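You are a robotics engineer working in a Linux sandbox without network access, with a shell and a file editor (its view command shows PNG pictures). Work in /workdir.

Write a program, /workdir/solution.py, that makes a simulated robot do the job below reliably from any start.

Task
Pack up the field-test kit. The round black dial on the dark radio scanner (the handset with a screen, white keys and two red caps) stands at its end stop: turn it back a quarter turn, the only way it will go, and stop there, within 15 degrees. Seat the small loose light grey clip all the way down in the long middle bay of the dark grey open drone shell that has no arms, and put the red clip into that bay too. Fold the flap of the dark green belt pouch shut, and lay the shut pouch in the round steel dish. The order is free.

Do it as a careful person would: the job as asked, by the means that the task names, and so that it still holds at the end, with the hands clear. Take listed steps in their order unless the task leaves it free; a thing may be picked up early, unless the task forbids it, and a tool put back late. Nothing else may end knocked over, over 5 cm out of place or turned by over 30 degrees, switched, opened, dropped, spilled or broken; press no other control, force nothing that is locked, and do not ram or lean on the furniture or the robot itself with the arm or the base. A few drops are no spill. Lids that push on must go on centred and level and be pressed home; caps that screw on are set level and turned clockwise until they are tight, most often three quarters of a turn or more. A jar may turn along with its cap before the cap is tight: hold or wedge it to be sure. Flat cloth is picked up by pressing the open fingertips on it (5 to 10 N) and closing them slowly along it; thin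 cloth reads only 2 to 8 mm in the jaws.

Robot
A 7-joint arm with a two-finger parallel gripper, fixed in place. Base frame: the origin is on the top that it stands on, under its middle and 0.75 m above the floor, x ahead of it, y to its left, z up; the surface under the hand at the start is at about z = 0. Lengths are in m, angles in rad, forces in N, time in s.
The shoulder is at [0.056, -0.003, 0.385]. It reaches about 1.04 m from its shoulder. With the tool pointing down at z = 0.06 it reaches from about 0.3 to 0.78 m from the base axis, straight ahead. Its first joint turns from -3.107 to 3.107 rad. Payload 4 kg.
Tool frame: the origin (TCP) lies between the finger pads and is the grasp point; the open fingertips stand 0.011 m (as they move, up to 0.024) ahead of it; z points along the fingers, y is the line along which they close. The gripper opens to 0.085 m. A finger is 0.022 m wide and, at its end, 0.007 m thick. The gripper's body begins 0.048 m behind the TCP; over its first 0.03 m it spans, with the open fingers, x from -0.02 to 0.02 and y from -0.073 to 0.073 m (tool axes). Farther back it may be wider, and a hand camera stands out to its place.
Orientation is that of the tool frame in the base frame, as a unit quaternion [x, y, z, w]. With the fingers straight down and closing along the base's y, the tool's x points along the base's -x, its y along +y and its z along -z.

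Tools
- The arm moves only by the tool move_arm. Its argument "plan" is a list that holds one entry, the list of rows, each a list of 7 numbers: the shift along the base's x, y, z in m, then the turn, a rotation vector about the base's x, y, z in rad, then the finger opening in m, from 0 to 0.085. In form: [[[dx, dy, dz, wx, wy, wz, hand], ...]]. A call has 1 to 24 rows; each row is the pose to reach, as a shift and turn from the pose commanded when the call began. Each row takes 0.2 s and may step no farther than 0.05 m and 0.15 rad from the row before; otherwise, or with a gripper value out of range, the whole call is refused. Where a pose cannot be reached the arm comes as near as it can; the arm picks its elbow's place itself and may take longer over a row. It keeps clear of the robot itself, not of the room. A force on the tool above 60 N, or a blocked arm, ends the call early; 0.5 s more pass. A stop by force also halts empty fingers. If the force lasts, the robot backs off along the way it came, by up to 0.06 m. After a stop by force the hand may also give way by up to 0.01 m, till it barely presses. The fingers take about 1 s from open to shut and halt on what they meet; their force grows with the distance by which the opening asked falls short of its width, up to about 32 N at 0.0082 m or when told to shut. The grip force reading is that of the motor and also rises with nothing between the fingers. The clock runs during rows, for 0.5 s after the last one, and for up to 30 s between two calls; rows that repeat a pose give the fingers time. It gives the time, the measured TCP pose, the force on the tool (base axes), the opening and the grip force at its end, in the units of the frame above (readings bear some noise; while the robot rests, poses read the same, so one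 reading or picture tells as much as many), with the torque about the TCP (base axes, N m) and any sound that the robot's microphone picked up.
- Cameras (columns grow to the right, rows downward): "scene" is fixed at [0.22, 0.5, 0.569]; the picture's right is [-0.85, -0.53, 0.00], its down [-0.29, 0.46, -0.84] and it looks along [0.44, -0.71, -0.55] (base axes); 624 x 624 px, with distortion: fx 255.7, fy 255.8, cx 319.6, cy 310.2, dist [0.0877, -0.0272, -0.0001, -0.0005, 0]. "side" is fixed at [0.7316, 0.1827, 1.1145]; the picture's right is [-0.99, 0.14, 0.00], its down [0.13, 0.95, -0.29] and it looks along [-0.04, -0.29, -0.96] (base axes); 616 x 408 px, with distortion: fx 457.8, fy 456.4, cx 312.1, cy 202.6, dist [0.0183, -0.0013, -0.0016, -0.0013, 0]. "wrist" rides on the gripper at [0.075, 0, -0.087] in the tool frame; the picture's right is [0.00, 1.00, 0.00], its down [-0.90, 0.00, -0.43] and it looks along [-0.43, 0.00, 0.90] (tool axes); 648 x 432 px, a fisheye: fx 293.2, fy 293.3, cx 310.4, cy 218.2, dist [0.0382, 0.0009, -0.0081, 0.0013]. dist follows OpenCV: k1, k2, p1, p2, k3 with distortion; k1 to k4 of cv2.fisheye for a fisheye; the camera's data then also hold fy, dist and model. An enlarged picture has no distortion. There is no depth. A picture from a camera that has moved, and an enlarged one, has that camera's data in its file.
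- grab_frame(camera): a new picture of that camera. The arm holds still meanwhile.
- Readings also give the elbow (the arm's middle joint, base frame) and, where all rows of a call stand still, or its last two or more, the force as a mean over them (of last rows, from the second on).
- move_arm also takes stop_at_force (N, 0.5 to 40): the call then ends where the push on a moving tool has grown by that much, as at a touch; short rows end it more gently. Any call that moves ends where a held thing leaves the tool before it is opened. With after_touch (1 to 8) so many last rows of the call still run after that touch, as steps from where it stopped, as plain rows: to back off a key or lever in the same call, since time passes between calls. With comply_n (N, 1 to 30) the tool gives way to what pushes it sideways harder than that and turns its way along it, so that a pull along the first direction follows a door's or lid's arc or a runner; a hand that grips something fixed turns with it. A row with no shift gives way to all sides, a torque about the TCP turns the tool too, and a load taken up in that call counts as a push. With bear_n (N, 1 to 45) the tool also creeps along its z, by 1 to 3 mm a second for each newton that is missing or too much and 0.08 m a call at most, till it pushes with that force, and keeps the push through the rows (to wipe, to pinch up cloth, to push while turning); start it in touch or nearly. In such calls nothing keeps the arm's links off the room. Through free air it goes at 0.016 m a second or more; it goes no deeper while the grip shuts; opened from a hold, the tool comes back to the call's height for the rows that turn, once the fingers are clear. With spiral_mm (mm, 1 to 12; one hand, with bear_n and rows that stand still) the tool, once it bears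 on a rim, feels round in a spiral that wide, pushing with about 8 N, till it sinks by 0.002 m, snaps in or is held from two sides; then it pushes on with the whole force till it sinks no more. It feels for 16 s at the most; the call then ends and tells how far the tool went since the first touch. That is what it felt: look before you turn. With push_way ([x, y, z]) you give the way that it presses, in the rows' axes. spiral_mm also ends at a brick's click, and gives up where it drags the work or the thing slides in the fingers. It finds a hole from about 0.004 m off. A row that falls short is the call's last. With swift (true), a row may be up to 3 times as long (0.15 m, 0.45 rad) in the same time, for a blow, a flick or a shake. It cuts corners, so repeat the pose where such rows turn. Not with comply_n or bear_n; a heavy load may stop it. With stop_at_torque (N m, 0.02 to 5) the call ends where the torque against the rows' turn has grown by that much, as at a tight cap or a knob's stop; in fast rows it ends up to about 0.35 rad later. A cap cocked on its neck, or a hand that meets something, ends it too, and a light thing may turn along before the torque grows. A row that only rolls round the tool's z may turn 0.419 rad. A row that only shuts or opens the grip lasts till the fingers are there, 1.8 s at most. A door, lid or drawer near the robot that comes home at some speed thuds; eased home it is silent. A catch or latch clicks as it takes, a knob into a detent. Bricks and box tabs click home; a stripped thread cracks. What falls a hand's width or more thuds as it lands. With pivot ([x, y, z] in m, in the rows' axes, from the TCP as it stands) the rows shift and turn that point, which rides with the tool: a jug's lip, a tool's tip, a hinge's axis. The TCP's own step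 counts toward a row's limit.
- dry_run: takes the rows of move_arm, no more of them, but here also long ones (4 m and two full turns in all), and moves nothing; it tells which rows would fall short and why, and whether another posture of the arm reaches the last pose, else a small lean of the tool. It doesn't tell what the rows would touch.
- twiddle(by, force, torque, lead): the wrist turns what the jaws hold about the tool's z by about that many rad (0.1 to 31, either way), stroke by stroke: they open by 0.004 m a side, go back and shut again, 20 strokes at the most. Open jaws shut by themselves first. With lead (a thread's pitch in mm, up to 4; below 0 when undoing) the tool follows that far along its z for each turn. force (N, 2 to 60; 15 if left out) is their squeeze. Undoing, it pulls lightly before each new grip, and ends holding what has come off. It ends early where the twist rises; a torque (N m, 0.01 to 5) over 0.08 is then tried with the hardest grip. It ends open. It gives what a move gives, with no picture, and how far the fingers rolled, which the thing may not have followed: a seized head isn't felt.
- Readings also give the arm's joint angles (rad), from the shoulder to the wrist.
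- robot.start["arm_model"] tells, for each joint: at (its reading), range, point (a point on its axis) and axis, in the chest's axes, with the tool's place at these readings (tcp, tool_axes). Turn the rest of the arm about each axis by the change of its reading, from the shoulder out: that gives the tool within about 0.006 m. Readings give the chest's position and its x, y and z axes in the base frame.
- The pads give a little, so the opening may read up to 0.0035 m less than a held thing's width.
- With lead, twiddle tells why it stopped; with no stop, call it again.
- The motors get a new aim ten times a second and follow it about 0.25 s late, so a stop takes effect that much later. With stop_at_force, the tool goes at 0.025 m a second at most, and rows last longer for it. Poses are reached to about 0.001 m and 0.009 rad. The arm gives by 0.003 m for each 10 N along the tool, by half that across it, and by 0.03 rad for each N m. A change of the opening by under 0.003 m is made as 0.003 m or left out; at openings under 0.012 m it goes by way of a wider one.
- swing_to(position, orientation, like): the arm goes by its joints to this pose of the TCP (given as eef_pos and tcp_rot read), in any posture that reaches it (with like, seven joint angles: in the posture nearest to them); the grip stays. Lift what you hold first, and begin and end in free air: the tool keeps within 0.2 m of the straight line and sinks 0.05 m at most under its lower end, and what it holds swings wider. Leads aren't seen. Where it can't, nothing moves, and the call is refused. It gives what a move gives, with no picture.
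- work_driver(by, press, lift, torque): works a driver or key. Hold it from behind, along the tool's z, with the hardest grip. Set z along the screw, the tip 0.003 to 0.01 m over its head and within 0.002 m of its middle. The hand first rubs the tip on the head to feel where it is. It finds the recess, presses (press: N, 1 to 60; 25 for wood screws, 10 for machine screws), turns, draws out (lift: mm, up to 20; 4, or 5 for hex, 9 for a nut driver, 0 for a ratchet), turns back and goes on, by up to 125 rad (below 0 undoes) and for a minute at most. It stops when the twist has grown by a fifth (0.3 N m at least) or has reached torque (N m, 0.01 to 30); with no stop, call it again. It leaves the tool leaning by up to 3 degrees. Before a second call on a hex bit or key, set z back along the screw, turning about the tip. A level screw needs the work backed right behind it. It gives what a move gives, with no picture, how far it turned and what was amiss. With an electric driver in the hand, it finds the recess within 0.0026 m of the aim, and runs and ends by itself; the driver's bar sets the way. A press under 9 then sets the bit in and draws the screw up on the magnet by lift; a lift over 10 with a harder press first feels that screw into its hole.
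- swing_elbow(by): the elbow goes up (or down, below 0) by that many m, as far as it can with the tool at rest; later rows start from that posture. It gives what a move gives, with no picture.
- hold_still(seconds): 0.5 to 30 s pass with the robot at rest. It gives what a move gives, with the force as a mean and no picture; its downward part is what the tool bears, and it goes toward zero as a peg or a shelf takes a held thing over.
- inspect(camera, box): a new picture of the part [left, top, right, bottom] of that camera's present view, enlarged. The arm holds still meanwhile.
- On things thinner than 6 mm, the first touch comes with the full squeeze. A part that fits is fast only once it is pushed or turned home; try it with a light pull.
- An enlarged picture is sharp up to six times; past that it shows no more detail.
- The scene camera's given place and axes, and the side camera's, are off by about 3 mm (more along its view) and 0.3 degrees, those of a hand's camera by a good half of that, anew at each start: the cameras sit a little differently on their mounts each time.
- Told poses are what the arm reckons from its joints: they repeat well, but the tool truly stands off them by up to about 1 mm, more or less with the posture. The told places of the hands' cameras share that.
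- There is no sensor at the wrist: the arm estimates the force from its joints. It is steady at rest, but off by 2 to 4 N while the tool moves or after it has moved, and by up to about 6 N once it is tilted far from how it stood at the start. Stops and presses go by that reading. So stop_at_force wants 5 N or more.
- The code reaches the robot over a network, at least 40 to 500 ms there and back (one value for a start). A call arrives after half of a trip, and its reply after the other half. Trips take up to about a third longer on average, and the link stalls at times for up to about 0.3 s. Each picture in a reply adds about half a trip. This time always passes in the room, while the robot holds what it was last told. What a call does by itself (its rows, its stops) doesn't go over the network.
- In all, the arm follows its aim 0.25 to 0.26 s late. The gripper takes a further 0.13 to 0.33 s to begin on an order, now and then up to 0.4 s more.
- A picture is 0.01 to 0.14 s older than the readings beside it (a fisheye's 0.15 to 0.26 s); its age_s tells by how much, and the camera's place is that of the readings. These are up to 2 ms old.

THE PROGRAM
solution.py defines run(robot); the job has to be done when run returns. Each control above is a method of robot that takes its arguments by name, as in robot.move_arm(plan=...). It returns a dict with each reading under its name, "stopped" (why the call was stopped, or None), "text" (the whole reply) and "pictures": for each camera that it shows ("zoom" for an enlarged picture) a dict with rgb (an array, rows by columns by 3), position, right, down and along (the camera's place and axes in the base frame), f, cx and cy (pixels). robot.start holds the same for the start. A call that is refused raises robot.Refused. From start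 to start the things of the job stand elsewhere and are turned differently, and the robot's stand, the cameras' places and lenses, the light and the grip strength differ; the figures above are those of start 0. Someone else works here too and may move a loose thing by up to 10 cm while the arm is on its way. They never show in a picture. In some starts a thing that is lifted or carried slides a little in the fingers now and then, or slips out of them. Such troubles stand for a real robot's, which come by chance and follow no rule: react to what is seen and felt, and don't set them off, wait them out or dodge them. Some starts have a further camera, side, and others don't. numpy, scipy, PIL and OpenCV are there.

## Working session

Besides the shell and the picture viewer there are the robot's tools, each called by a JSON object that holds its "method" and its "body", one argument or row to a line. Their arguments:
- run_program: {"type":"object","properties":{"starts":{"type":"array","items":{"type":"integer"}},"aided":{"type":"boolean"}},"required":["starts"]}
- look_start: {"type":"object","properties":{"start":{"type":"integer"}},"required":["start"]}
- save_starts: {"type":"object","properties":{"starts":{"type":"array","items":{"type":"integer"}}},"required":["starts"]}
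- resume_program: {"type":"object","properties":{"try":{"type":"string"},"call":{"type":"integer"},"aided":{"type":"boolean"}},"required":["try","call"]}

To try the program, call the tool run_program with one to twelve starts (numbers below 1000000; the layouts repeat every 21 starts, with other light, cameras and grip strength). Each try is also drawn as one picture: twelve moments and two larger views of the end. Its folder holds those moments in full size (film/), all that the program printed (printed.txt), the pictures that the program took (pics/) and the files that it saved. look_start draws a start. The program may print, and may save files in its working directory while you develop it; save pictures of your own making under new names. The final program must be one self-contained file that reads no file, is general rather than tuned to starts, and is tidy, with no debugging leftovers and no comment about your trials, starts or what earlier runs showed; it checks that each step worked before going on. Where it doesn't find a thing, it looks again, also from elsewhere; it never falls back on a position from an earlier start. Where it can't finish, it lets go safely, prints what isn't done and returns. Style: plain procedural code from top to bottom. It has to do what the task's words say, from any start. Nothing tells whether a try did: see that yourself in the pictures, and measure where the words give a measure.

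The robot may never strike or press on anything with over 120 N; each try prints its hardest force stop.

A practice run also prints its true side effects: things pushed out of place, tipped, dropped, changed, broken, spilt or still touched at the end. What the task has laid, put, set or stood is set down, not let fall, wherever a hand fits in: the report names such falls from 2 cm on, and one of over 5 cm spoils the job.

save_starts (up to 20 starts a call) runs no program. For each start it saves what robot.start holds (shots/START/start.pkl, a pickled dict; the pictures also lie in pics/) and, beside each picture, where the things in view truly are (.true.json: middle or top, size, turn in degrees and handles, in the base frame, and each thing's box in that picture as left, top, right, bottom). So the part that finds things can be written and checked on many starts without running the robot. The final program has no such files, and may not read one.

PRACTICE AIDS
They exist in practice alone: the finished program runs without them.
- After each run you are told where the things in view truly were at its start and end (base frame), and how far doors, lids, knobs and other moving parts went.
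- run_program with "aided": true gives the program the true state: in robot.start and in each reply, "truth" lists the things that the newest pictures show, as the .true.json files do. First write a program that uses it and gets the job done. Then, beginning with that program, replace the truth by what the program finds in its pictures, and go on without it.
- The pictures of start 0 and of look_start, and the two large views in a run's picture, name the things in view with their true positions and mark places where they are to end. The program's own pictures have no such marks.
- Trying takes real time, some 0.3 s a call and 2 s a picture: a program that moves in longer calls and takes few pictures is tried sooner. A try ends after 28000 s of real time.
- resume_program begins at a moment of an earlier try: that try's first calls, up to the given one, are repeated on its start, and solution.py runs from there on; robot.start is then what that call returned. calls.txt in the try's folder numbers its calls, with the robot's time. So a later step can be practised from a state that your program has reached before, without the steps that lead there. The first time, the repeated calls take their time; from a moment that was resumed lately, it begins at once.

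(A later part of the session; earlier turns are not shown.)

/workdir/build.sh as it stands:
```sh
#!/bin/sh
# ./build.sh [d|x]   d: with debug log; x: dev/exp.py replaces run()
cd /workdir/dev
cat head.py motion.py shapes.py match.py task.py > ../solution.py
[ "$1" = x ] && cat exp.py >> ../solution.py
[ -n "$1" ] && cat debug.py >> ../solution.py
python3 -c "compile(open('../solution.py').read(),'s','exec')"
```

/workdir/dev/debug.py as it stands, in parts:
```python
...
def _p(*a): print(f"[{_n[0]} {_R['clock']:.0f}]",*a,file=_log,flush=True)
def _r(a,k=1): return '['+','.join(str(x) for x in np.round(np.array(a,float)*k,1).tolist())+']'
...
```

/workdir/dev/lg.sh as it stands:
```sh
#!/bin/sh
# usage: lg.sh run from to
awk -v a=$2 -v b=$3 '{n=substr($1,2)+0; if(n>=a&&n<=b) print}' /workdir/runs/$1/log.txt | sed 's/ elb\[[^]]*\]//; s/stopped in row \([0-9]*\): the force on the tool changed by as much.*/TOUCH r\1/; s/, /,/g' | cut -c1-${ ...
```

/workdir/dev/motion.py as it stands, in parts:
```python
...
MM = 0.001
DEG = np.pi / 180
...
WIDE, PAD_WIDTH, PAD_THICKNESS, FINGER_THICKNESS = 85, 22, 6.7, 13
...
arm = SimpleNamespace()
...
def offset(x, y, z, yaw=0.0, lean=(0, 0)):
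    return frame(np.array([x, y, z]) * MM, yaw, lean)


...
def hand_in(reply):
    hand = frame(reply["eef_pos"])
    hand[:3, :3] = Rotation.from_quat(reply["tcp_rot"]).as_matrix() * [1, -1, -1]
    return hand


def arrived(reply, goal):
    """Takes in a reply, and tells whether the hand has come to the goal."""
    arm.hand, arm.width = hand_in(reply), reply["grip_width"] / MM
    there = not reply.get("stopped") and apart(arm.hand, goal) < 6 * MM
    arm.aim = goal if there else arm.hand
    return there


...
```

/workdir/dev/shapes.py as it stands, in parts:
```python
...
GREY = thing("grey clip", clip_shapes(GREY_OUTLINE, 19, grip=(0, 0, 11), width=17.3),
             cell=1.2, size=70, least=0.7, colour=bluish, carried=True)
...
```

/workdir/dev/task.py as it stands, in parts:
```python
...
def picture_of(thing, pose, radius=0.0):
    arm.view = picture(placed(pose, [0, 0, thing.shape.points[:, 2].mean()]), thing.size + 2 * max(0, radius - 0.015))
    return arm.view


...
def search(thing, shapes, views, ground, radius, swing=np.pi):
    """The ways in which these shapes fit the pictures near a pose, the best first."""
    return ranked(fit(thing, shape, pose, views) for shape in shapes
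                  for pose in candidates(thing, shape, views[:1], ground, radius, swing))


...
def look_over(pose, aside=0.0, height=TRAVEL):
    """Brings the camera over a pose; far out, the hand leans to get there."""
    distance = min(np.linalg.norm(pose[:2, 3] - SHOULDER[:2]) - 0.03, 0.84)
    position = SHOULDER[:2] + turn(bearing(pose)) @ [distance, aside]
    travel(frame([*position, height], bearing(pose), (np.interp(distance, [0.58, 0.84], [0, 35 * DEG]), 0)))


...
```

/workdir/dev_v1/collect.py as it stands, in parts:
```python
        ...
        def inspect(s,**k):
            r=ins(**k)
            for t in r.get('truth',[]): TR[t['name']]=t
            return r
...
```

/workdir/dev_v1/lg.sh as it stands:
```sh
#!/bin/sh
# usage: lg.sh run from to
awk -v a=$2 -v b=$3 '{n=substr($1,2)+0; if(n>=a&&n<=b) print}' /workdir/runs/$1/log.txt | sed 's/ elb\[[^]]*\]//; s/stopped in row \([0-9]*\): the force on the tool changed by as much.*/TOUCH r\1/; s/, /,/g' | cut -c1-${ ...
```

{"method": "run_program", "body": {
  "starts": [3,5,10,16],
  "aided": true
}}

```text
start 3: the program ran to its end; ended at 301 s after 182 calls; force stops 0; side effects: none; picture: runs/017_start3/film.png
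truly, at the start (base frame, m): scanner tuning dial middle [0.847, -0.235, 0.034], turned to 180.0 degrees (shut 0.0, open 180.0); grey printed clip middle [0.542, 0.114, 0.01], turned -173.0 degrees; spare shell bay top [0.647, -0.063, 0.002], turned -131.0 degrees; red printed clip middle [0.53, -0.018, 0.011], turned 62.0 degrees; pouch flap middle [0.537, -0.076, 0.019], turned to -0.0 degrees (shut 93.0, open 0.0); nylon belt pouch middle [0.529, -0.153, 0.016], turned 84.0 degrees; steel parts dish middle [1.032, -0.042, 0.021], turned 143.0 degrees; desktop computer middle [0.237, -0.473, 0.341], turned -178.0 degrees; computer power button middle [0.171, -0.435, 0.147], slid to -0.0 (shut 0.0, open 0.002); lid middle [0.493, -0.379, 0.099], turned 155.0 degrees; pocket notebook middle [0.459, -0.399, 0.072], turned -178.0 degrees; monitor riser middle [0.237, -0.453, 0.069], turned -178.0 degrees; earbud case lid middle [0.21, -0.405, 0.066], turned to -0.0 degrees (shut 0.0, open 110.0); earbud case middle [0.188, -0.406, 0.066], turned -178.0 degrees; f five key middle [0.333, -0.307, 0.01], slid to -0.0 (shut 0.0, open 0.001); f four key middle [0.359, -0.306, 0.01], slid to -0.0 (shut 0.0, open 0.001)
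truly, at the end (base frame, m): scanner tuning dial middle [0.846, -0.235, 0.034], turned to 91.6 degrees (shut 0.0, open 180.0); grey printed clip middle [0.626, -0.088, 0.012], turned 7.0 degrees; spare shell bay top [0.647, -0.063, 0.002], turned -131.0 degrees; red printed clip middle [0.644, -0.07, 0.013], turned -169.0 degrees; pouch flap middle [1.002, -0.044, 0.041], turned to 93.0 degrees (shut 93.0, open 0.0); nylon belt pouch middle [1.034, -0.045, 0.03], turned 178.0 degrees; steel parts dish middle [1.032, -0.042, 0.021], turned 143.0 degrees; scanner sweep button middle [0.824, -0.209, 0.029], slid to -0.0 (shut 0.0, open 0.001); scanner level up button middle [0.825, -0.196, 0.029], slid to -0.0 (shut 0.0, open 0.001); radio scanner middle [0.806, -0.239, 0.013], turned -135.0 degrees; felt marker middle [0.763, -0.197, 0.006], turned -40.0 degrees; dust cap middle [0.841, -0.187, 0.017], turned -135.0 degrees; dust cap middle [0.854, -0.199, 0.017], turned -135.0 degrees; aerial plug middle [0.767, -0.309, 0.01], turned -135.0 degrees; washer bag middle [0.73, -0.279, 0.001], turned 180.0 degrees; handwritten note middle [0.698, -0.217, 0.001], its own corners [[0.794, -0.155, 0.001], [0.697, -0.103, 0.0], [0.602, -0.279, 0.002], [0.699, -0.331, 0.002]], 100% lying open
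truly, parts that move: scanner tuning dial turns from 0 (shut) to 180 (open) degrees: 180 at the start, 91.6 to 180 on the way, 91.6 at the end; pouch flap turns from 93 (shut) to 0 (open) degrees: -0 at the start, -0 to 93 on the way, 93 at the end; computer power button slides from 0 (shut) to 2 (open) mm: -0 at the start, -0 to -0 on the way, -0 at the end; earbud case lid turns from 0 (shut) to 110 (open) degrees: -0 at the start, -0 to -0 on the way, -0 at the end; f five key slides from 0 (shut) to 1 (open) mm: -0 at the start, -0 to -0 on the way, -0 at the end; f four key slides from 0 (shut) to 1 (open) mm: -0 at the start, -0 to -0 on the way, -0 at the end; left control key slides from 0 (shut) to 1 (open) mm: -0 at the start, -0 to -0 on the way, -0 at the end; left shift key slides from 0 (shut) to 1 (open) mm: -0 at the start, -0 to -0 on the way, -0 at the end
All done.

start 5: the program ran to its end; ended at 298 s after 181 calls; force stops 0; side effects: none; picture: runs/017_start5/film.png
truly, at the start (base frame, m): scanner tuning dial middle [0.847, -0.235, 0.034], turned to 180.0 degrees (shut 0.0, open 180.0); grey printed clip middle [0.501, 0.025, 0.01], turned 38.0 degrees; spare shell bay top [0.647, -0.063, 0.002], turned -131.0 degrees; red printed clip middle [0.525, -0.09, 0.011], turned 116.0 degrees; pouch flap middle [0.522, -0.218, 0.019], turned to -0.0 degrees (shut 93.0, open 0.0); nylon belt pouch middle [0.585, -0.176, 0.016], turned -146.0 degrees; steel parts dish middle [0.993, -0.038, 0.021], turned 21.0 degrees; vented cover middle [0.321, -0.019, 0.046], turned 180.0 degrees; drone frame middle [0.337, -0.015, 0.03], turned 180.0 degrees; plastic spatula middle [0.672, 0.072, 0.011], turned 1.0 degrees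; spare drone shell middle [0.64, -0.072, 0.016], turned 180.0 degrees; printed socket block middle [0.665, -0.048, 0.017], turned 180.0 degrees; left control key middle [0.437, -0.21, 0.005], slid to -0.0 (shut 0.0, open 0.001); small screwdriver middle [0.676, -0.016, 0.005], turned 167.0 degrees; function key middle [0.412, -0.211, 0.005], slid to -0.0 (shut 0.0, open 0.001); left alt key middle [0.387, -0.212, 0.005], slid to -0.0 (shut 0.0, open 0.001)
truly, at the end (base frame, m): scanner tuning dial middle [0.846, -0.235, 0.034], turned to 92.0 degrees (shut 0.0, open 180.0); grey printed clip middle [0.626, -0.087, 0.012], turned -1.0 degrees; spare shell bay top [0.647, -0.063, 0.002], turned -131.0 degrees; red printed clip middle [0.642, -0.07, 0.013], turned -140.0 degrees; pouch flap middle [0.962, -0.037, 0.041], turned to 93.0 degrees (shut 93.0, open 0.0); nylon belt pouch middle [0.994, -0.039, 0.03], turned 178.0 degrees; steel parts dish middle [0.993, -0.038, 0.021], turned 21.0 degrees; scanner sweep button middle [0.824, -0.209, 0.029], slid to -0.0 (shut 0.0, open 0.001); radio scanner middle [0.806, -0.24, 0.013], turned -134.0 degrees; felt marker middle [0.763, -0.197, 0.006], turned -75.0 degrees; dust cap middle [0.841, -0.186, 0.017], turned -134.0 degrees; dust cap middle [0.854, -0.199, 0.017], turned -134.0 degrees; aerial plug middle [0.768, -0.31, 0.01], turned -134.0 degrees; washer bag middle [0.73, -0.279, 0.001], turned 180.0 degrees; handwritten note middle [0.698, -0.217, 0.001], its own corners [[0.794, -0.155, 0.001], [0.697, -0.103, 0.0], [0.602, -0.278, 0.002], [0.698, -0.331, 0.002]], 100% lying open; printer spares bag middle [0.769, -0.101, 0.012], turned -64.0 degrees
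truly, parts that move: scanner tuning dial turns from 0 (shut) to 180 (open) degrees: 180 at the start, 92 to 180 on the way, 92 at the end; pouch flap turns from 93 (shut) to 0 (open) degrees: -0 at the start, -0 to 93 on the way, 93 at the end; left control key slides from 0 (shut) to 1 (open) mm: -0 at the start, -0 to -0 on the way, -0 at the end; function key slides from 0 (shut) to 1 (open) mm: -0 at the start, -0 to -0 on the way, -0 at the end; left alt key slides from 0 (shut) to 1 (open) mm: -0 at the start, -0 to -0 on the way, -0 at the end; left shift key slides from 0 (shut) to 1 (open) mm: -0 at the start, -0 to -0 on the way, -0 at the end; caps lock key slides from 0 (shut) to 1 (open) mm: -0 at the start, -0 to -0 on the way, -0 at the end; tab key slides from 0 (shut) to 1 (open) mm: -0 at the start, -0 to -0 on the way, -0 at the end
All done.

start 10: the program ran to its end; ended at 369 s after 221 calls; force stops 0; side effects: none; picture: runs/017_start10/film.png
truly, at the start (base frame, m): scanner tuning dial middle [0.847, -0.235, 0.034], turned to 180.0 degrees (shut 0.0, open 180.0); grey printed clip middle [0.505, -0.118, 0.01], turned 103.0 degrees; spare shell bay top [0.647, -0.063, 0.002], turned -131.0 degrees; red printed clip middle [0.521, -0.023, 0.011], turned -40.0 degrees; pouch flap middle [0.625, -0.191, 0.019], turned to -0.0 degrees (shut 93.0, open 0.0); nylon belt pouch middle [0.548, -0.192, 0.016], turned 1.0 degrees; steel parts dish middle [0.973, -0.028, 0.021], turned -91.0 degrees; plastic spatula middle [0.672, 0.072, 0.011], turned 1.0 degrees; printed socket block middle [0.665, -0.048, 0.017], turned 180.0 degrees; spare drone shell middle [0.64, -0.072, 0.016], turned 180.0 degrees; small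 screwdriver middle [0.676, -0.016, 0.005], turned 167.0 degrees; vented cover middle [0.321, -0.019, 0.046], turned 180.0 degrees; drone frame middle [0.337, -0.015, 0.03], turned 180.0 degrees; jumper wire bag middle [0.653, -0.167, 0.001], turned 180.0 degrees; printer spares bag middle [0.769, -0.101, 0.012], turned -64.0 degrees; left control key middle [0.437, -0.21, 0.005], slid to -0.0 (shut 0.0, open 0.001)
truly, at the end (base frame, m): scanner tuning dial middle [0.844, -0.236, 0.034], turned to 90.2 degrees (shut 0.0, open 180.0); grey printed clip middle [0.629, -0.087, 0.012], turned 8.0 degrees; spare shell bay top [0.647, -0.063, 0.002], turned -131.0 degrees; red printed clip middle [0.641, -0.065, 0.013], turned 179.0 degrees; pouch flap middle [1.003, -0.031, 0.041], turned to 93.0 degrees (shut 93.0, open 0.0); nylon belt pouch middle [0.971, -0.03, 0.03], turned -2.0 degrees; steel parts dish middle [0.973, -0.028, 0.021], turned -91.0 degrees; scanner sweep button middle [0.823, -0.21, 0.029], slid to -0.0 (shut 0.0, open 0.001); radio scanner middle [0.804, -0.239, 0.013], turned -137.0 degrees; felt marker middle [0.763, -0.197, 0.006], turned -49.0 degrees; dust cap middle [0.841, -0.188, 0.017], turned -137.0 degrees; dust cap middle [0.854, -0.201, 0.017], turned -137.0 degrees; aerial plug middle [0.763, -0.308, 0.01], turned -137.0 degrees; washer bag middle [0.73, -0.279, 0.001], turned 180.0 degrees; handwritten note middle [0.698, -0.217, 0.001], its own corners [[0.794, -0.155, 0.001], [0.697, -0.103, 0.0], [0.603, -0.28, 0.001], [0.7, -0.331, 0.001]], 100% lying open; printer spares bag middle [0.769, -0.101, 0.012], turned -64.0 degrees
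truly, parts that move: scanner tuning dial turns from 0 (shut) to 180 (open) degrees: 180 at the start, 90.2 to 180 on the way, 90.2 at the end; pouch flap turns from 93 (shut) to 0 (open) degrees: -0 at the start, -0 to 93 on the way, 93 at the end; left control key slides from 0 (shut) to 1 (open) mm: -0 at the start, -0 to -0 on the way, -0 at the end; left shift key slides from 0 (shut) to 1 (open) mm: -0 at the start, -0 to -0 on the way, -0 at the end; caps lock key slides from 0 (shut) to 1 (open) mm: -0 at the start, -0 to -0 on the way, -0 at the end; function key slides from 0 (shut) to 1 (open) mm: -0 at the start, -0 to -0 on the way, -0 at the end; pipe key slides from 0 (shut) to 1 (open) mm: -0 at the start, -0 to -0 on the way, -0 at the end; tab key slides from 0 (shut) to 1 (open) mm: -0 at the start, -0 to -0 on the way, -0 at the end
All done.

start 16: the program ran to its end; ended at 354 s after 181 calls; force stops 0; side effects: none; picture: runs/017_start16/film.png
truly, at the start (base frame, m): scanner tuning dial middle [0.847, -0.235, 0.034], turned to 180.0 degrees (shut 0.0, open 180.0); grey printed clip middle [0.495, 0.078, 0.01], turned -118.0 degrees; spare shell bay top [0.647, -0.063, 0.002], turned -131.0 degrees; red printed clip middle [0.535, -0.228, 0.011], turned 180.0 degrees; pouch flap middle [0.615, -0.173, 0.019], turned to -0.0 degrees (shut 93.0, open 0.0); nylon belt pouch middle [0.538, -0.177, 0.016], turned 3.0 degrees; steel parts dish middle [1.009, 0.068, 0.021], turned -167.0 degrees; spare drone shell middle [0.64, -0.072, 0.016], turned 180.0 degrees; jumper wire bag middle [0.653, -0.167, 0.001], turned 180.0 degrees; printed socket block middle [0.665, -0.048, 0.017], turned 180.0 degrees; shim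 bag middle [0.615, -0.244, 0.001], turned 180.0 degrees; handwritten note middle [0.698, -0.217, 0.001], its own corners [[0.794, -0.155, 0.001], [0.696, -0.103, 0.0], [0.603, -0.28, 0.002], [0.7, -0.332, 0.001]], 100% lying open; left control key middle [0.437, -0.21, 0.005], slid to -0.0 (shut 0.0, open 0.001); left shift key middle [0.44, -0.228, 0.006], slid to -0.0 (shut 0.0, open 0.001); lid middle [0.493, -0.379, 0.099], turned 155.0 degrees; small screwdriver middle [0.676, -0.016, 0.005], turned 167.0 degrees
truly, at the end (base frame, m): scanner tuning dial middle [0.847, -0.235, 0.034], turned to 90.7 degrees (shut 0.0, open 180.0); grey printed clip middle [0.626, -0.086, 0.012], turned 13.0 degrees; spare shell bay top [0.647, -0.063, 0.002], turned -131.0 degrees; red printed clip middle [0.642, -0.065, 0.013], turned -155.0 degrees; pouch flap middle [1.041, 0.07, 0.041], turned to 93.0 degrees (shut 93.0, open 0.0); nylon belt pouch middle [1.009, 0.068, 0.03], turned 4.0 degrees; steel parts dish middle [1.009, 0.068, 0.021], turned -167.0 degrees; scanner sweep button middle [0.825, -0.209, 0.029], slid to -0.0 (shut 0.0, open 0.001); radio scanner middle [0.807, -0.239, 0.013], turned -135.0 degrees; felt marker middle [0.763, -0.197, 0.006], turned -58.0 degrees; dust cap middle [0.843, -0.187, 0.017], turned -135.0 degrees; dust cap middle [0.855, -0.2, 0.017], turned -135.0 degrees; aerial plug middle [0.767, -0.309, 0.01], turned -135.0 degrees; washer bag middle [0.73, -0.279, 0.001], turned 180.0 degrees; handwritten note middle [0.698, -0.217, 0.001], its own corners [[0.794, -0.155, 0.001], [0.697, -0.103, 0.0], [0.602, -0.278, 0.002], [0.699, -0.331, 0.002]], 100% lying open; printer spares bag middle [0.769, -0.101, 0.012], turned -64.0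 degrees
truly, parts that move: scanner tuning dial turns from 0 (shut) to 180 (open) degrees: 180 at the start, 90.7 to 180 on the way, 90.7 at the end; pouch flap turns from 93 (shut) to 0 (open) degrees: -0 at the start, -0 to 93 on the way, 93 at the end; left control key slides from 0 (shut) to 1 (open) mm: -0 at the start, -0 to -0 on the way, -0 at the end; left shift key slides from 0 (shut) to 1 (open) mm: -0 at the start, -0 to -0 on the way, -0 at the end; function key slides from 0 (shut) to 1 (open) mm: -0 at the start, -0 to -0 on the way, -0 at the end; pipe key slides from 0 (shut) to 1 (open) mm: -0 at the start, -0 to -0 on the way, -0 at the end; caps lock key slides from 0 (shut) to 1 (open) mm: -0 at the start, -0 to -0 on the way, -0 at the end; tab key slides from 0 (shut) to 1 (open) mm: -0 at the start, -0 to -0 on the way, -0 at the end
All done.
```

```bash
cd /workdir; grep -h "slide\|in_bay\|in_dish\|\] no \|room\|TOUCH" runs/017_start{3,5,10,16}/log.txt | cut -c1-170
```

```text
[27 65] come pouch room 99
[35 82]  mv 0 [530.5,-133.1,59.3] J[-0.3,0.9,0.0,1.7,-0.0,0.5,-1.4] w0.0 e [0.4,-0.4,5.1] F [-0.7,-2.2,1.5] r 4: TOUCH a
[44 97] in_dish False [-502.0,-112.5,15.5]
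[44 97] come pouch room 23.7
[56 123] slide pouch [0.0,0.0,0.0] true [-2.4,-3.3,-2.6] T[1033.0,-43.0,74.0] y178.0 t5  nominal [1032.3,-39.7,62.0] y178 t0
[58 128]  mv 0 [1021.7,-43.2,52.5] J[0.0,1.6,0.5,0.4,-1.1,0.2,0.6] w43.2 e [0.8,-0.2,11.8] F [-0.3,-0.3,2.5] r 16: TOUCH 
[68 141] no pouch s0 0.43 [1033.8,-44.1,14.0] y179 t0 T[1034.0,-45.0,30.0] y178.0 t0  
[68 141] in_dish True [2.8,-4.2,27.3]
[74 148] in_bay grey clip False [-64.0,-195.1,9.5]
[74 148] come grey clip room 90.5
[86 170] slide grey clip [0.0,0.0,0.0] true [0.7,0.8,-0.1] T[630.0,-80.0,58.0] y4.0 t26  nominal [626.2,-83.4,50.0] y-40 t27
[98 187] no grey clip s0 0.61 [626.1,-85.9,2.7] y-40 t0 T[628.0,-85.0,12.0] y7.0 t0  
[98 187] in_bay grey clip True [33.1,-0.9,9.5]
[104 194] in_bay red clip False [43.7,-118.3,10.6]
[104 194] in_bay grey clip True [33.7,-0.6,9.5]
[104 194] come red clip room 61.9
[112 209] in_bay grey clip True [33.7,-0.6,9.5]
[114 213] in_bay grey clip True [32.9,-1.8,9.5]
[115 213] slide red clip [0.0,0.0,0.0] true [2.8,-0.8,0.3] T[645.0,-62.0,56.0] y-161.0 t3  nominal [642.6,-63.6,45.0] y-131 t0
[117 217] in_bay grey clip True [32.9,-1.8,9.5]
[118 218] in_bay grey clip True [32.9,-1.8,9.5]
[127 228] in_bay red clip True [11.3,2.5,13.3]
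[130 230] come dial room 183.2
[145 252] come dial room 184.2
[166 282] in_dish True [3.3,-3.0,27.4]
[172 287] no grey clip s0 0.69 [623.5,-88.7,0.1] y-40 t0 T[626.0,-88.0,12.0] y7.0 t0  
[172 287] in_bay grey clip True [35.7,0.9,12.0]
[178 293] no red clip s0 0.49 [641.1,-69.6,2.7] y-140 t0 T[644.0,-70.0,13.0] y-169.0 t0  
[178 293] in_bay red clip True [13.4,-0.1,6.7]
[27 68] come pouch room 99
[35 84]  mv 0 [569.4,-185.9,59.2] J[-0.4,1.0,0.0,1.5,-0.0,0.7,0.9] w0.0 e [-0.0,-0.1,5.0] F [-0.6,0.1,1.5] r 4: TOUCH a
[44 99] in_dish False [-405.9,-136.7,15.5]
[44 99] come pouch room 33.7
[56 123] slide pouch [0.0,0.0,0.0] true [0.6,-0.1,0.4] T[994.0,-38.0,78.0] y178.0 t0  nominal [994.0,-38.0,61.8] y178 t0
[58 129]  mv 0 [982.1,-38.4,47.0] J[-0.1,1.5,-0.3,0.6,0.8,0.2,-0.5] w43.2 e [0.1,0.4,4.4] F [-0.5,1.1,1.5] r 17: TOUCH 
[68 141] no pouch s0 0.45 [994.6,-38.0,14.0] y178 t0 T[994.0,-39.0,30.0] y178.0 t0  
[68 141] in_dish True [3.1,-0.3,25.5]
[74 149] in_bay grey clip False [31.2,-166.0,9.5]
[74 149] come grey clip room 74.2
[85 164] slide grey clip [0.0,0.0,0.0] true [-0.4,2.1,1.1] T[630.0,-79.0,58.0] y4.0 t26  nominal [626.0,-84.4,49.5] y-40 t27
[97 181] no grey clip s0 0.68 [626.3,-85.0,2.7] y-41 t0 T[628.0,-84.0,12.0] y6.0 t0  
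[97 181] in_bay grey clip True [32.5,0.2,11.1]
[103 190] in_bay red clip False [102.3,-76.7,10.7]
[103 190] in_bay grey clip True [32.3,0.1,11.1]
[103 190] come red clip room 53.8
[111 202] in_bay grey clip True [32.3,0.1,11.1]
[113 205] in_bay grey clip True [32.8,-0.3,11.1]
[114 205] slide red clip [0.0,0.0,0.0] true [2.8,-1.8,0.5] T[646.0,-64.0,57.0] y-161.0 t2  nominal [642.8,-65.0,45.9] y-131 t0
[116 209] in_bay grey clip True [32.8,-0.3,11.1]
[117 210] in_bay grey clip True [32.8,-0.3,11.1]
[126 222] no red clip s0 0.47 [640.1,-70.7,2.7] y-111 t0 T[642.0,-70.0,13.0] y-140.0 t0  
[126 222] in_bay red clip True [14.7,-0.1,9.7]
[129 227] come dial room 168.1
[144 252] come dial room 168.6
[165 281] in_dish True [3.0,-2.1,25.6]
[171 287] in_bay grey clip True [35.6,-0.0,11.1]
[177 293] in_bay red clip True [12.3,0.1,9.8]
[27 69] come pouch room 99
[35 84]  mv 0 [567.1,-193.0,59.6] J[-0.4,1.0,-0.0,1.5,0.0,0.7,0.4] w0.0 e [-0.8,-0.4,5.4] F [1.0,1.2,1.6] r 4: TOUCH a
[44 97] in_dish False [-426.6,-161.5,15.5]
[44 97] come pouch room 36.0
[56 122] slide pouch [0.0,0.0,0.0] true [0.7,-0.8,-1.8] T[974.0,-32.0,78.0] y-2.0 t0  nominal [972.3,-31.2,63.1] y-2 t0
[58 129]  mv 0 [962.7,-30.2,47.1] J[-0.0,1.4,-0.0,0.8,0.1,0.0,-0.1] w43.1 e [1.1,-0.0,4.5] F [-1.1,1.1,1.5] r 17: TOUCH 
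[68 141] no pouch s0 0.48 [970.0,-31.8,14.0] y-2 t0 T[971.0,-30.0,30.0] y-2.0 t0  
[68 141] in_dish True [-0.1,-3.0,29.1]
[74 148] no grey clip s0 0.50 [505.8,-119.8,0.0] y57 t0 T[505.0,-118.0,10.0] y103.0 t0  
[74 148] in_bay grey clip False [138.8,-71.2,4.6]
[74 148] come grey clip room 60.7
[85 168] slide grey clip [0.0,0.0,0.0] true [5.3,1.3,6.0] T[637.0,-83.0,63.0] y2.0 t27  nominal [627.6,-85.7,49.8] y-41 t27
[87 172]  mv 0 [639.3,-73.0,61.2] J[0.3,1.4,0.8,0.8,-0.4,1.4,-0.5] w17.2 e [0.6,-0.1,26.0] F [-1.6,0.1,1.1] r 8: TOUCH a
[90 173] slide grey clip [0.0,0.0,0.0] true [6.3,1.0,5.2] T[637.0,-83.0,62.0] y1.0 t27  nominal [627.3,-84.5,49.3] y-41 t27
[92 177]  mv 0 [638.3,-73.9,61.3] J[0.3,1.4,0.8,0.9,-0.4,1.4,-0.5] w17.2 e [-0.1,-0.5,26.1] F [-0.4,-0.6,1.5] r 8: TOUCH a
[95 178] slide grey clip [0.0,0.0,0.0] true [6.2,1.7,5.1] T[637.0,-83.0,62.0] y2.0 t27  nominal [627.0,-85.1,49.7] y-41 t27
[97 182]  mv 0 [638.3,-72.6,61.2] J[0.3,1.4,0.7,0.9,-0.4,1.4,-0.5] w17.2 e [-0.3,0.3,26.0] F [-1.7,-0.6,-0.4] r 8: TOUCH a
[100 183] slide grey clip [0.0,0.0,0.0] true [6.0,1.1,5.4] T[638.0,-83.0,63.0] y2.0 t27  nominal [628.3,-84.9,50.2] y-41 t27
[102 187]  mv 0 [638.4,-72.9,61.2] J[0.3,1.4,0.7,0.9,-0.4,1.4,-0.6] w17.2 e [-0.1,0.6,26.0] F [-0.7,-0.5,0.5] r 8: TOUCH a
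[104 195]  mv 0 [503.2,-123.4,29.8] J[-0.3,0.9,-0.0,1.8,0.0,0.4,1.2] w17.2 e [-0.0,-0.5,7.0] F [-1.2,1.1,0.9] r 18: TOUCH 
[114 210] in_bay grey clip False [134.8,-69.6,9.5]
[114 210] come grey clip room 57.9
[125 228] slide grey clip [0.0,0.0,0.0] true [2.4,1.4,1.4] T[633.0,-82.0,58.0] y4.0 t25  nominal [627.1,-85.1,48.9] y-41 t27
[127 233]  mv 0 [639.1,-74.1,37.4] J[0.3,1.4,0.7,0.8,-0.4,1.3,-0.6] w17.2 e [0.6,-0.5,2.2] F [-1.5,1.1,0.5] r 15: TOUCH 
[137 246] no grey clip s0 0.46 [629.9,-88.3,2.7] y-41 t0 T[630.0,-86.0,12.0] y6.0 t0  
[137 246] in_bay grey clip True [32.4,0.7,7.1]
[143 254] in_bay red clip False [53.8,-118.8,10.6]
[143 254] in_bay grey clip True [32.9,1.2,7.1]
[143 254] come red clip room 53.7
[151 266] in_bay grey clip True [32.9,1.2,7.1]
[153 270] in_bay grey clip True [33.0,0.6,7.1]
[154 270] slide red clip [0.0,0.0,0.0] true [-2.3,0.0,1.1] T[646.0,-64.0,57.0] y-161.0 t2  nominal [644.4,-65.7,45.2] y-131 t0
[156 274] in_bay grey clip True [33.0,0.6,7.1]
[157 276] in_bay grey clip True [33.0,0.6,7.1]
[166 290] in_bay red clip True [9.4,-4.3,13.3]
[169 293] come dial room 165.6
[184 319] come dial room 166.7
[205 350] in_dish True [-3.2,-1.2,29.3]
[211 356] no grey clip s0 0.42 [627.4,-90.1,-2.3] y-40 t0 T[629.0,-87.0,12.0] y8.0 t0  
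[211 356] in_bay grey clip True [31.4,2.9,14.0]
[217 364] in_bay red clip True [9.9,-4.0,13.4]
[27 78] come pouch room 99
[35 96]  mv 0 [556.1,-175.9,59.1] J[-0.3,1.0,-0.0,1.6,0.0,0.6,0.4] w0.0 e [-0.9,-0.2,4.9] F [-0.3,0.7,0.5] r 4: TOUCH a
[44 111] in_dish False [-471.5,-243.8,15.5]
[50 120] in_bay grey clip False [-4.7,-208.0,9.5]
[50 120] come grey clip room 137.0
[61 138] slide grey clip [0.0,0.0,0.0] true [1.2,-1.8,0.8] T[630.0,-79.0,58.0] y3.0 t26  nominal [626.8,-84.5,49.6] y-41 t27
[73 165] in_bay grey clip True [31.3,0.0,12.2]
[79 172] in_bay red clip False [201.4,22.3,10.6]
[79 172] in_bay grey clip True [31.0,-0.1,12.2]
[79 172] come red clip room 4.5
[87 188] in_bay grey clip True [31.0,-0.1,12.2]
[89 192] in_bay grey clip True [31.4,-0.1,12.2]
[90 192] slide red clip [0.0,0.0,0.0] true [3.0,-0.1,-0.1] T[647.0,-62.0,57.0] y-160.0 t2  nominal [644.9,-64.2,46.5] y-131 t0
[92 198] in_bay grey clip True [31.4,-0.1,12.2]
[93 199] in_bay grey clip True [31.4,-0.1,12.2]
[102 213] in_bay red clip True [9.0,-2.0,13.3]
[105 216] come dial room 213.9
[120 245] come dial room 213.4
[141 284] in_dish False [-472.3,-243.3,15.5]
[141 284] come pouch room 49.8
[153 312] slide pouch [0.0,0.0,0.0] true [2.2,0.1,-1.4] T[1008.0,67.0,78.0] y4.0 t0  nominal [1005.5,66.7,61.7] y4 t0
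[165 333] in_dish True [-2.0,-0.2,29.5]
[171 341] in_bay grey clip True [34.0,0.2,12.2]
[177 348] in_bay red clip True [9.0,-1.8,13.3]
```

View /workdir/runs/017_start16/film.png

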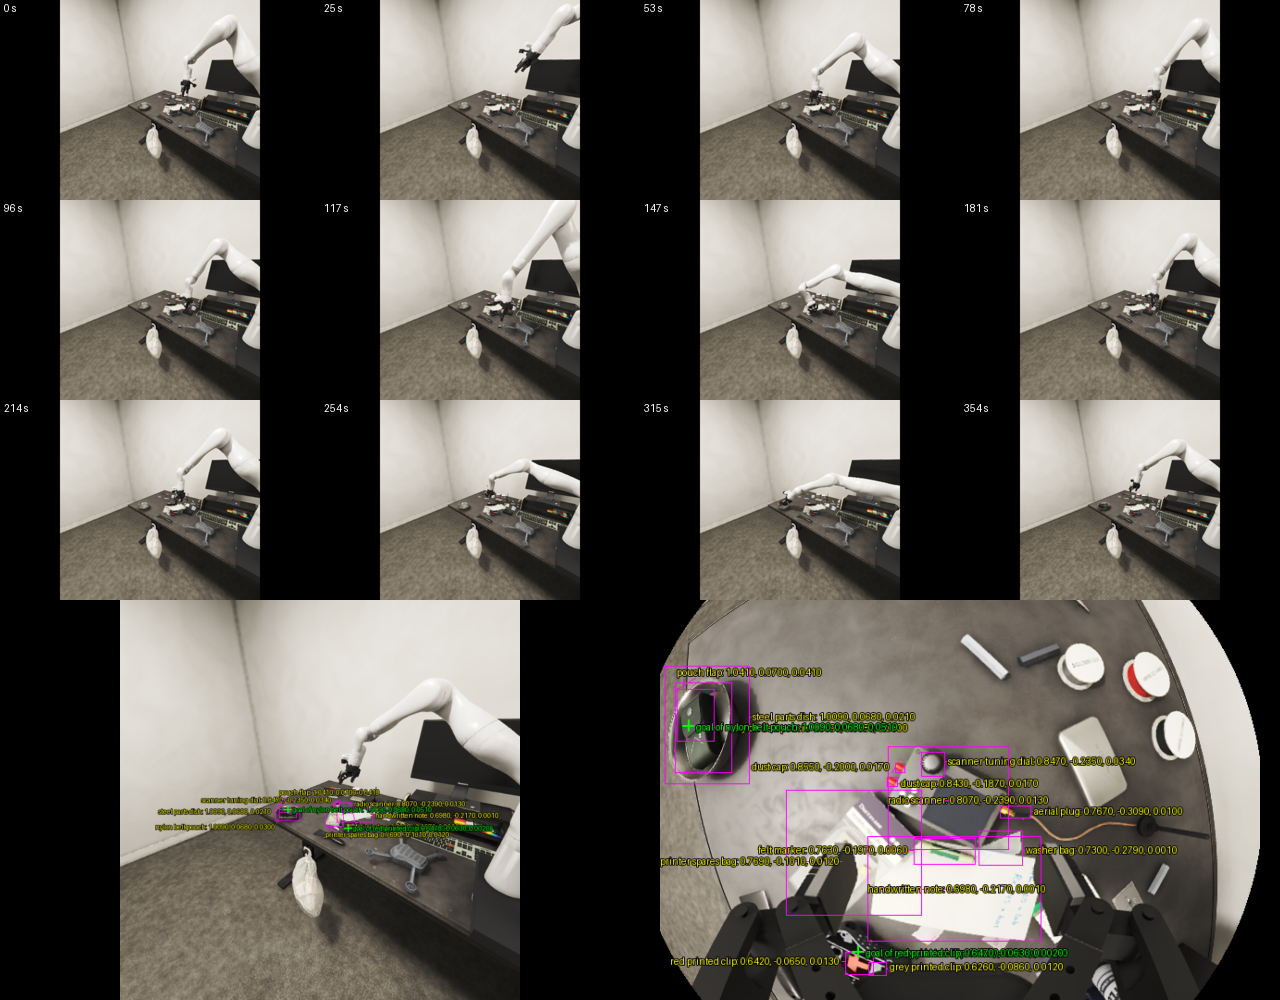

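```bash
cd /workdir; dev/lg.sh 017_start10 15 24; dev/lg.sh 017_start10 69 80; cat > dev/exp0.py <<'E'

def setup(robot, mount=(0,0,0)):
    arm.robot, arm.opening, arm.mount_error, arm.dial_goal = robot, WIDE, np.array(mount)*MM, None
    r = robot.hold_still(seconds=0.5)
    r = {**r, 'pictures': robot.grab_frame(camera='wrist')['pictures']}
    type(robot).start = r
    arrived(r, hand_in(r)); arm.opening = min(arm.width, WIDE)
def truth(name):
    arm.robot.inspect(camera='wrist', box=[110,20,510,420])
    t=_T[name]; _p('TRUTH', name, _r(t.get('centre',t.get('top')),1e3), 'y',t.get('yaw'), 't',t.get('tilt')); return t
E
cp dev/exp0.py dev/exp.py; cat >> dev/exp.py <<'E'
def run(robot):
    setup(robot, (0,0,0))
    GREY.pose = offset(505.8,-119.8,0,57*DEG)
    def meas(tag):
        v=picture_of(GREY,GREY.pose); m=search(GREY,[GREY.shape],[v],GREY.pose,0.008,0.2)[0]
        _p('MEAS',tag,round(m.share,2),_r(m.pose[:2,3],1e3),_r(v['position'],1e3),v.get('age_s'))
    for aside in (0.03,-0.03,0.03,0.0,-0.03,0.0,0.08,-0.08):
        look_over(GREY.pose,aside)
        meas(aside); meas('again')
        arrived(robot.hold_still(seconds=1.0),arm.aim); meas('held')
E
./build.sh x
```

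```text
[15 39] OK drone shell s0 0.99 [648.9,-64.2,0.0] y-131 t0 T[647.0,-63.0,2.0] y-131.0 t  
[16 41]  swing [648.9,-64.5,150.0] [-0.1,0.9,-0.0,1.3,0.0,1.0,-0.0] 
[18 47]  swing [648.5,-64.0,150.1] [-0.1,0.9,0.0,1.3,-0.0,1.0,-1.7] 
[20 58]  swing [648.9,-64.3,150.2] [-0.1,0.9,-0.0,1.3,0.0,1.0,1.7] 
[21 58] OK drone shell s0 0.97 [648.2,-62.6,0.0] y-131 t0 T[647.0,-63.0,2.0] y-131.0 t  [-1.2,1.3,-0.2]
[22 65]  swing [899.4,-29.7,149.8] [-0.0,1.2,0.0,0.9,-0.0,0.5,0.0] 
[23 65] OK dish s0 0.79 [973.0,-29.8,0.0] y-10 t0 T[973.0,-28.0,21.0] y-91.0 t0  
[24 68]  swing [531.2,-156.0,150.8] [-0.3,0.7,0.0,1.7,-0.0,0.7,-0.0] 
[69 144]  swing [617.8,-59.6,150.3] [-0.1,0.9,0.0,1.4,-0.0,0.9,0.0] 
[70 144] OK drone shell s0 0.98 [647.7,-62.7,0.0] y-131 t0 T[647.0,-63.0,2.0] y-131.0 t  
[71 147]  swing [486.0,-85.5,149.8] [-0.2,0.7,0.0,1.9,-0.0,0.6,-0.1] 
[73 148]  swing [469.6,-142.9,149.2] [-0.3,0.7,-0.0,1.9,0.0,0.6,0.1] 
[74 148] no grey clip s0 0.50 [505.8,-119.8,0.0] y57 t0 T[505.0,-118.0,10.0] y103.0 t0  
[74 148] OK grey clip s0 0.74 [501.3,-122.6,-4.6] y58 t14 T[505.0,-118.0,10.0] y103.0 t0  
[74 148] in_bay grey clip False [138.8,-71.2,4.6]
[74 148] come grey clip room 60.7
[75 155]  swing [502.9,-121.7,149.5] [-0.3,0.7,-0.0,1.8,0.0,0.6,1.2] 
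[76 156]  mv 1 [503.0,-121.0,85.1] J[-0.3,0.8,-0.0,1.8,0.0,0.5,1.2] w85.1 e [-0.0,0.2,-0.4] F [-0.9,1.2,0.7] 
[77 156] OK grey clip s0 0.71 [501.5,-124.4,-4.4] y54 t14 T[505.0,-118.0,10.0] y103.0 t0  
[78 158]  fingers 26.3 26.0 0.0 [-1.0,1.1,0.4]
[79 159]  mv 1 [503.8,-123.3,58.9] J[-0.3,0.9,-0.0,1.8,0.0,0.4,1.2] w26.4 e [0.6,-0.4,0.1] F [-0.3,-0.4,0.5] 
[80 162]  mv 1 [503.6,-123.5,30.7] J[-0.3,0.9,-0.0,1.8,0.0,0.4,1.2] w26.0 e [0.4,-0.6,-0.1] F [-0.1,-0.3,-1.0] 
```

{"method": "resume_program", "body": {
  "try": "017_start10",
  "call": 1,
  "aided": true
}}

```text
start 10: the program ran to its end; ended at 43 s after 42 calls; force stops 0; side effects: none; picture: runs/018_start10/film.png
truly, at the start (base frame, m): scanner tuning dial middle [0.847, -0.235, 0.034], turned to 180.0 degrees (shut 0.0, open 180.0); grey printed clip middle [0.505, -0.118, 0.01], turned 103.0 degrees; spare shell bay top [0.647, -0.063, 0.002], turned -131.0 degrees; red printed clip middle [0.521, -0.023, 0.011], turned -40.0 degrees; pouch flap middle [0.625, -0.191, 0.019], turned to -0.0 degrees (shut 93.0, open 0.0); nylon belt pouch middle [0.548, -0.192, 0.016], turned 1.0 degrees; steel parts dish middle [0.973, -0.028, 0.021], turned -91.0 degrees; plastic spatula middle [0.672, 0.072, 0.011], turned 1.0 degrees; printed socket block middle [0.665, -0.048, 0.017], turned 180.0 degrees; spare drone shell middle [0.64, -0.072, 0.016], turned 180.0 degrees; small screwdriver middle [0.676, -0.016, 0.005], turned 167.0 degrees; vented cover middle [0.321, -0.019, 0.046], turned 180.0 degrees; drone frame middle [0.337, -0.015, 0.03], turned 180.0 degrees; jumper wire bag middle [0.653, -0.167, 0.001], turned 180.0 degrees; printer spares bag middle [0.769, -0.101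, 0.012], turned -64.0 degrees; left control key middle [0.437, -0.21, 0.005], slid to -0.0 (shut 0.0, open 0.001)
truly, at the end (base frame, m): scanner tuning dial middle [0.847, -0.235, 0.034], turned to 180.0 degrees (shut 0.0, open 180.0); grey printed clip middle [0.505, -0.118, 0.01], turned 103.0 degrees; spare shell bay top [0.647, -0.063, 0.002], turned -131.0 degrees; red printed clip middle [0.521, -0.023, 0.011], turned -40.0 degrees; pouch flap middle [0.625, -0.191, 0.019], turned to -0.0 degrees (shut 93.0, open 0.0); nylon belt pouch middle [0.548, -0.192, 0.016], turned 1.0 degrees; steel parts dish middle [0.973, -0.028, 0.021], turned -91.0 degrees; left control key middle [0.437, -0.21, 0.005], slid to -0.0 (shut 0.0, open 0.001); left shift key middle [0.44, -0.228, 0.006], slid to -0.0 (shut 0.0, open 0.001); function key middle [0.412, -0.211, 0.005], slid to -0.0 (shut 0.0, open 0.001); pipe key middle [0.419, -0.229, 0.006], slid to -0.0 (shut 0.0, open 0.001); caps lock key middle [0.436, -0.246, 0.007], slid to -0.0 (shut 0.0, open 0.001); letter z key middle [0.401, -0.23, 0.006], slid to -0.0 (shut 0.0, open 0.001); letter a key middle [0.411, -0.247, 0.007], slid to -0.0 (shut 0.0, open 0.001); tab key middle [0.439, -0.264, 0.008], slid to -0.0 (shut 0.0, open 0.001); left alt key middle [0.387, -0.212, 0.005], slid to -0.0 (shut 0.0, open 0.001)
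truly, parts that move: scanner tuning dial turns from 0 (shut) to 180 (open) degrees: 180 at the start, 180 to 180 on the way, 180 at the end; pouch flap turns from 93 (shut) to 0 (open) degrees: -0 at the start, -0 to -0 on the way, -0 at the end; left control key slides from 0 (shut) to 1 (open) mm: -0 at the start, -0 to -0 on the way, -0 at the end; function key slides from 0 (shut) to 1 (open) mm: -0 at the start, -0 to -0 on the way, -0 at the end; left shift key slides from 0 (shut) to 1 (open) mm: -0 at the start, -0 to -0 on the way, -0 at the end; pipe key slides from 0 (shut) to 1 (open) mm: -0 at the start, -0 to -0 on the way, -0 at the end; left alt key slides from 0 (shut) to 1 (open) mm: -0 at the start, -0 to -0 on the way, -0 at the end; letter z key slides from 0 (shut) to 1 (open) mm: -0 at the start, -0 to -0 on the way, -0 at the end
```

```bash
cd /workdir; cut -c1-140 runs/018_start10/log.txt
```

```text
[3 12]  swing [484.5,-83.5,149.6] [-0.2,0.7,0.0,1.9,-0.0,0.6,-0.1] 
[4 12] MEAS 0.03 0.86 [506.8,-121.2] [557.1,-103.4,238.4] 0.255
[5 12] MEAS again 0.89 [506.9,-121.2] [557.2,-103.3,238.6] 0.235
[7 15] MEAS held 0.87 [506.8,-121.2] [557.2,-103.3,238.6] 0.24
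[8 16]  swing [468.6,-141.4,150.3] [-0.3,0.7,-0.0,1.9,0.0,0.6,0.1] 
[9 16] MEAS -0.03 0.91 [506.6,-121.3] [541.2,-161.2,238.3] 0.235
[10 16] MEAS again 0.9 [506.8,-120.9] [541.3,-161.0,238.4] 0.241
[12 19] MEAS held 0.92 [506.7,-121.0] [541.3,-161.0,238.4] 0.246
[13 20]  swing [484.2,-82.9,150.3] [-0.2,0.6,0.0,1.9,-0.0,0.6,-0.1] 
[14 20] MEAS 0.03 0.89 [506.6,-121.3] [556.5,-103.0,238.6] 0.231
[15 20] MEAS again 0.89 [506.4,-121.2] [556.4,-102.9,238.6] 0.248
[17 23] MEAS held 0.89 [506.5,-121.3] [556.4,-103.0,238.5] 0.246
[18 24]  swing [476.7,-112.1,150.2] [-0.3,0.6,0.0,1.9,-0.0,0.6,0.0] 
[19 24] MEAS 0.0 0.91 [506.9,-121.3] [549.2,-132.0,238.3] 0.232
[20 24] MEAS again 0.91 [506.6,-121.3] [549.2,-132.0,238.2] 0.228
[22 26] MEAS held 0.91 [506.8,-121.2] [549.3,-132.0,238.3] 0.246
[23 28]  swing [468.9,-141.0,150.1] [-0.3,0.6,-0.0,1.9,0.0,0.6,0.1] 
[24 28] MEAS -0.03 0.9 [506.6,-121.2] [541.3,-160.9,238.5] 0.232
[25 28] MEAS again 0.9 [506.6,-120.9] [541.3,-160.7,238.5] 0.248
[27 30] MEAS held 0.89 [506.6,-121.0] [541.3,-160.7,238.6] 0.243
[28 32]  swing [477.1,-111.7,149.9] [-0.3,0.6,0.0,1.9,-0.0,0.6,0.0] 
[29 32] MEAS 0.0 0.9 [506.8,-120.9] [549.4,-131.7,238.2] 0.242
[30 32] MEAS again 0.9 [506.7,-121.4] [549.4,-132.0,238.2] 0.258
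[32 34] MEAS held 0.9 [506.7,-121.3] [549.4,-132.0,238.2] 0.243
[33 36]  swing [497.4,-34.8,150.0] [-0.1,0.7,0.0,1.9,-0.0,0.6,-0.2] 
[34 36] MEAS 0.08 0.89 [506.6,-121.1] [569.8,-54.6,238.0] 0.245
[35 36] MEAS again 0.88 [506.4,-121.3] [569.7,-54.6,237.9] 0.241
[37 38] MEAS held 0.87 [506.4,-121.4] [569.7,-54.7,238.0] 0.256
[38 40]  swing [455.9,-190.0,149.8] [-0.5,0.7,-0.0,1.9,0.0,0.6,0.2] 
[39 40] MEAS -0.08 0.92 [506.8,-120.8] [528.3,-209.6,238.0] 0.234
[40 40] MEAS again 0.91 [506.6,-120.6] [528.3,-209.4,238.0] 0.227
[42 43] MEAS held 0.91 [506.7,-120.6] [528.4,-209.3,238.1] 0.246
```

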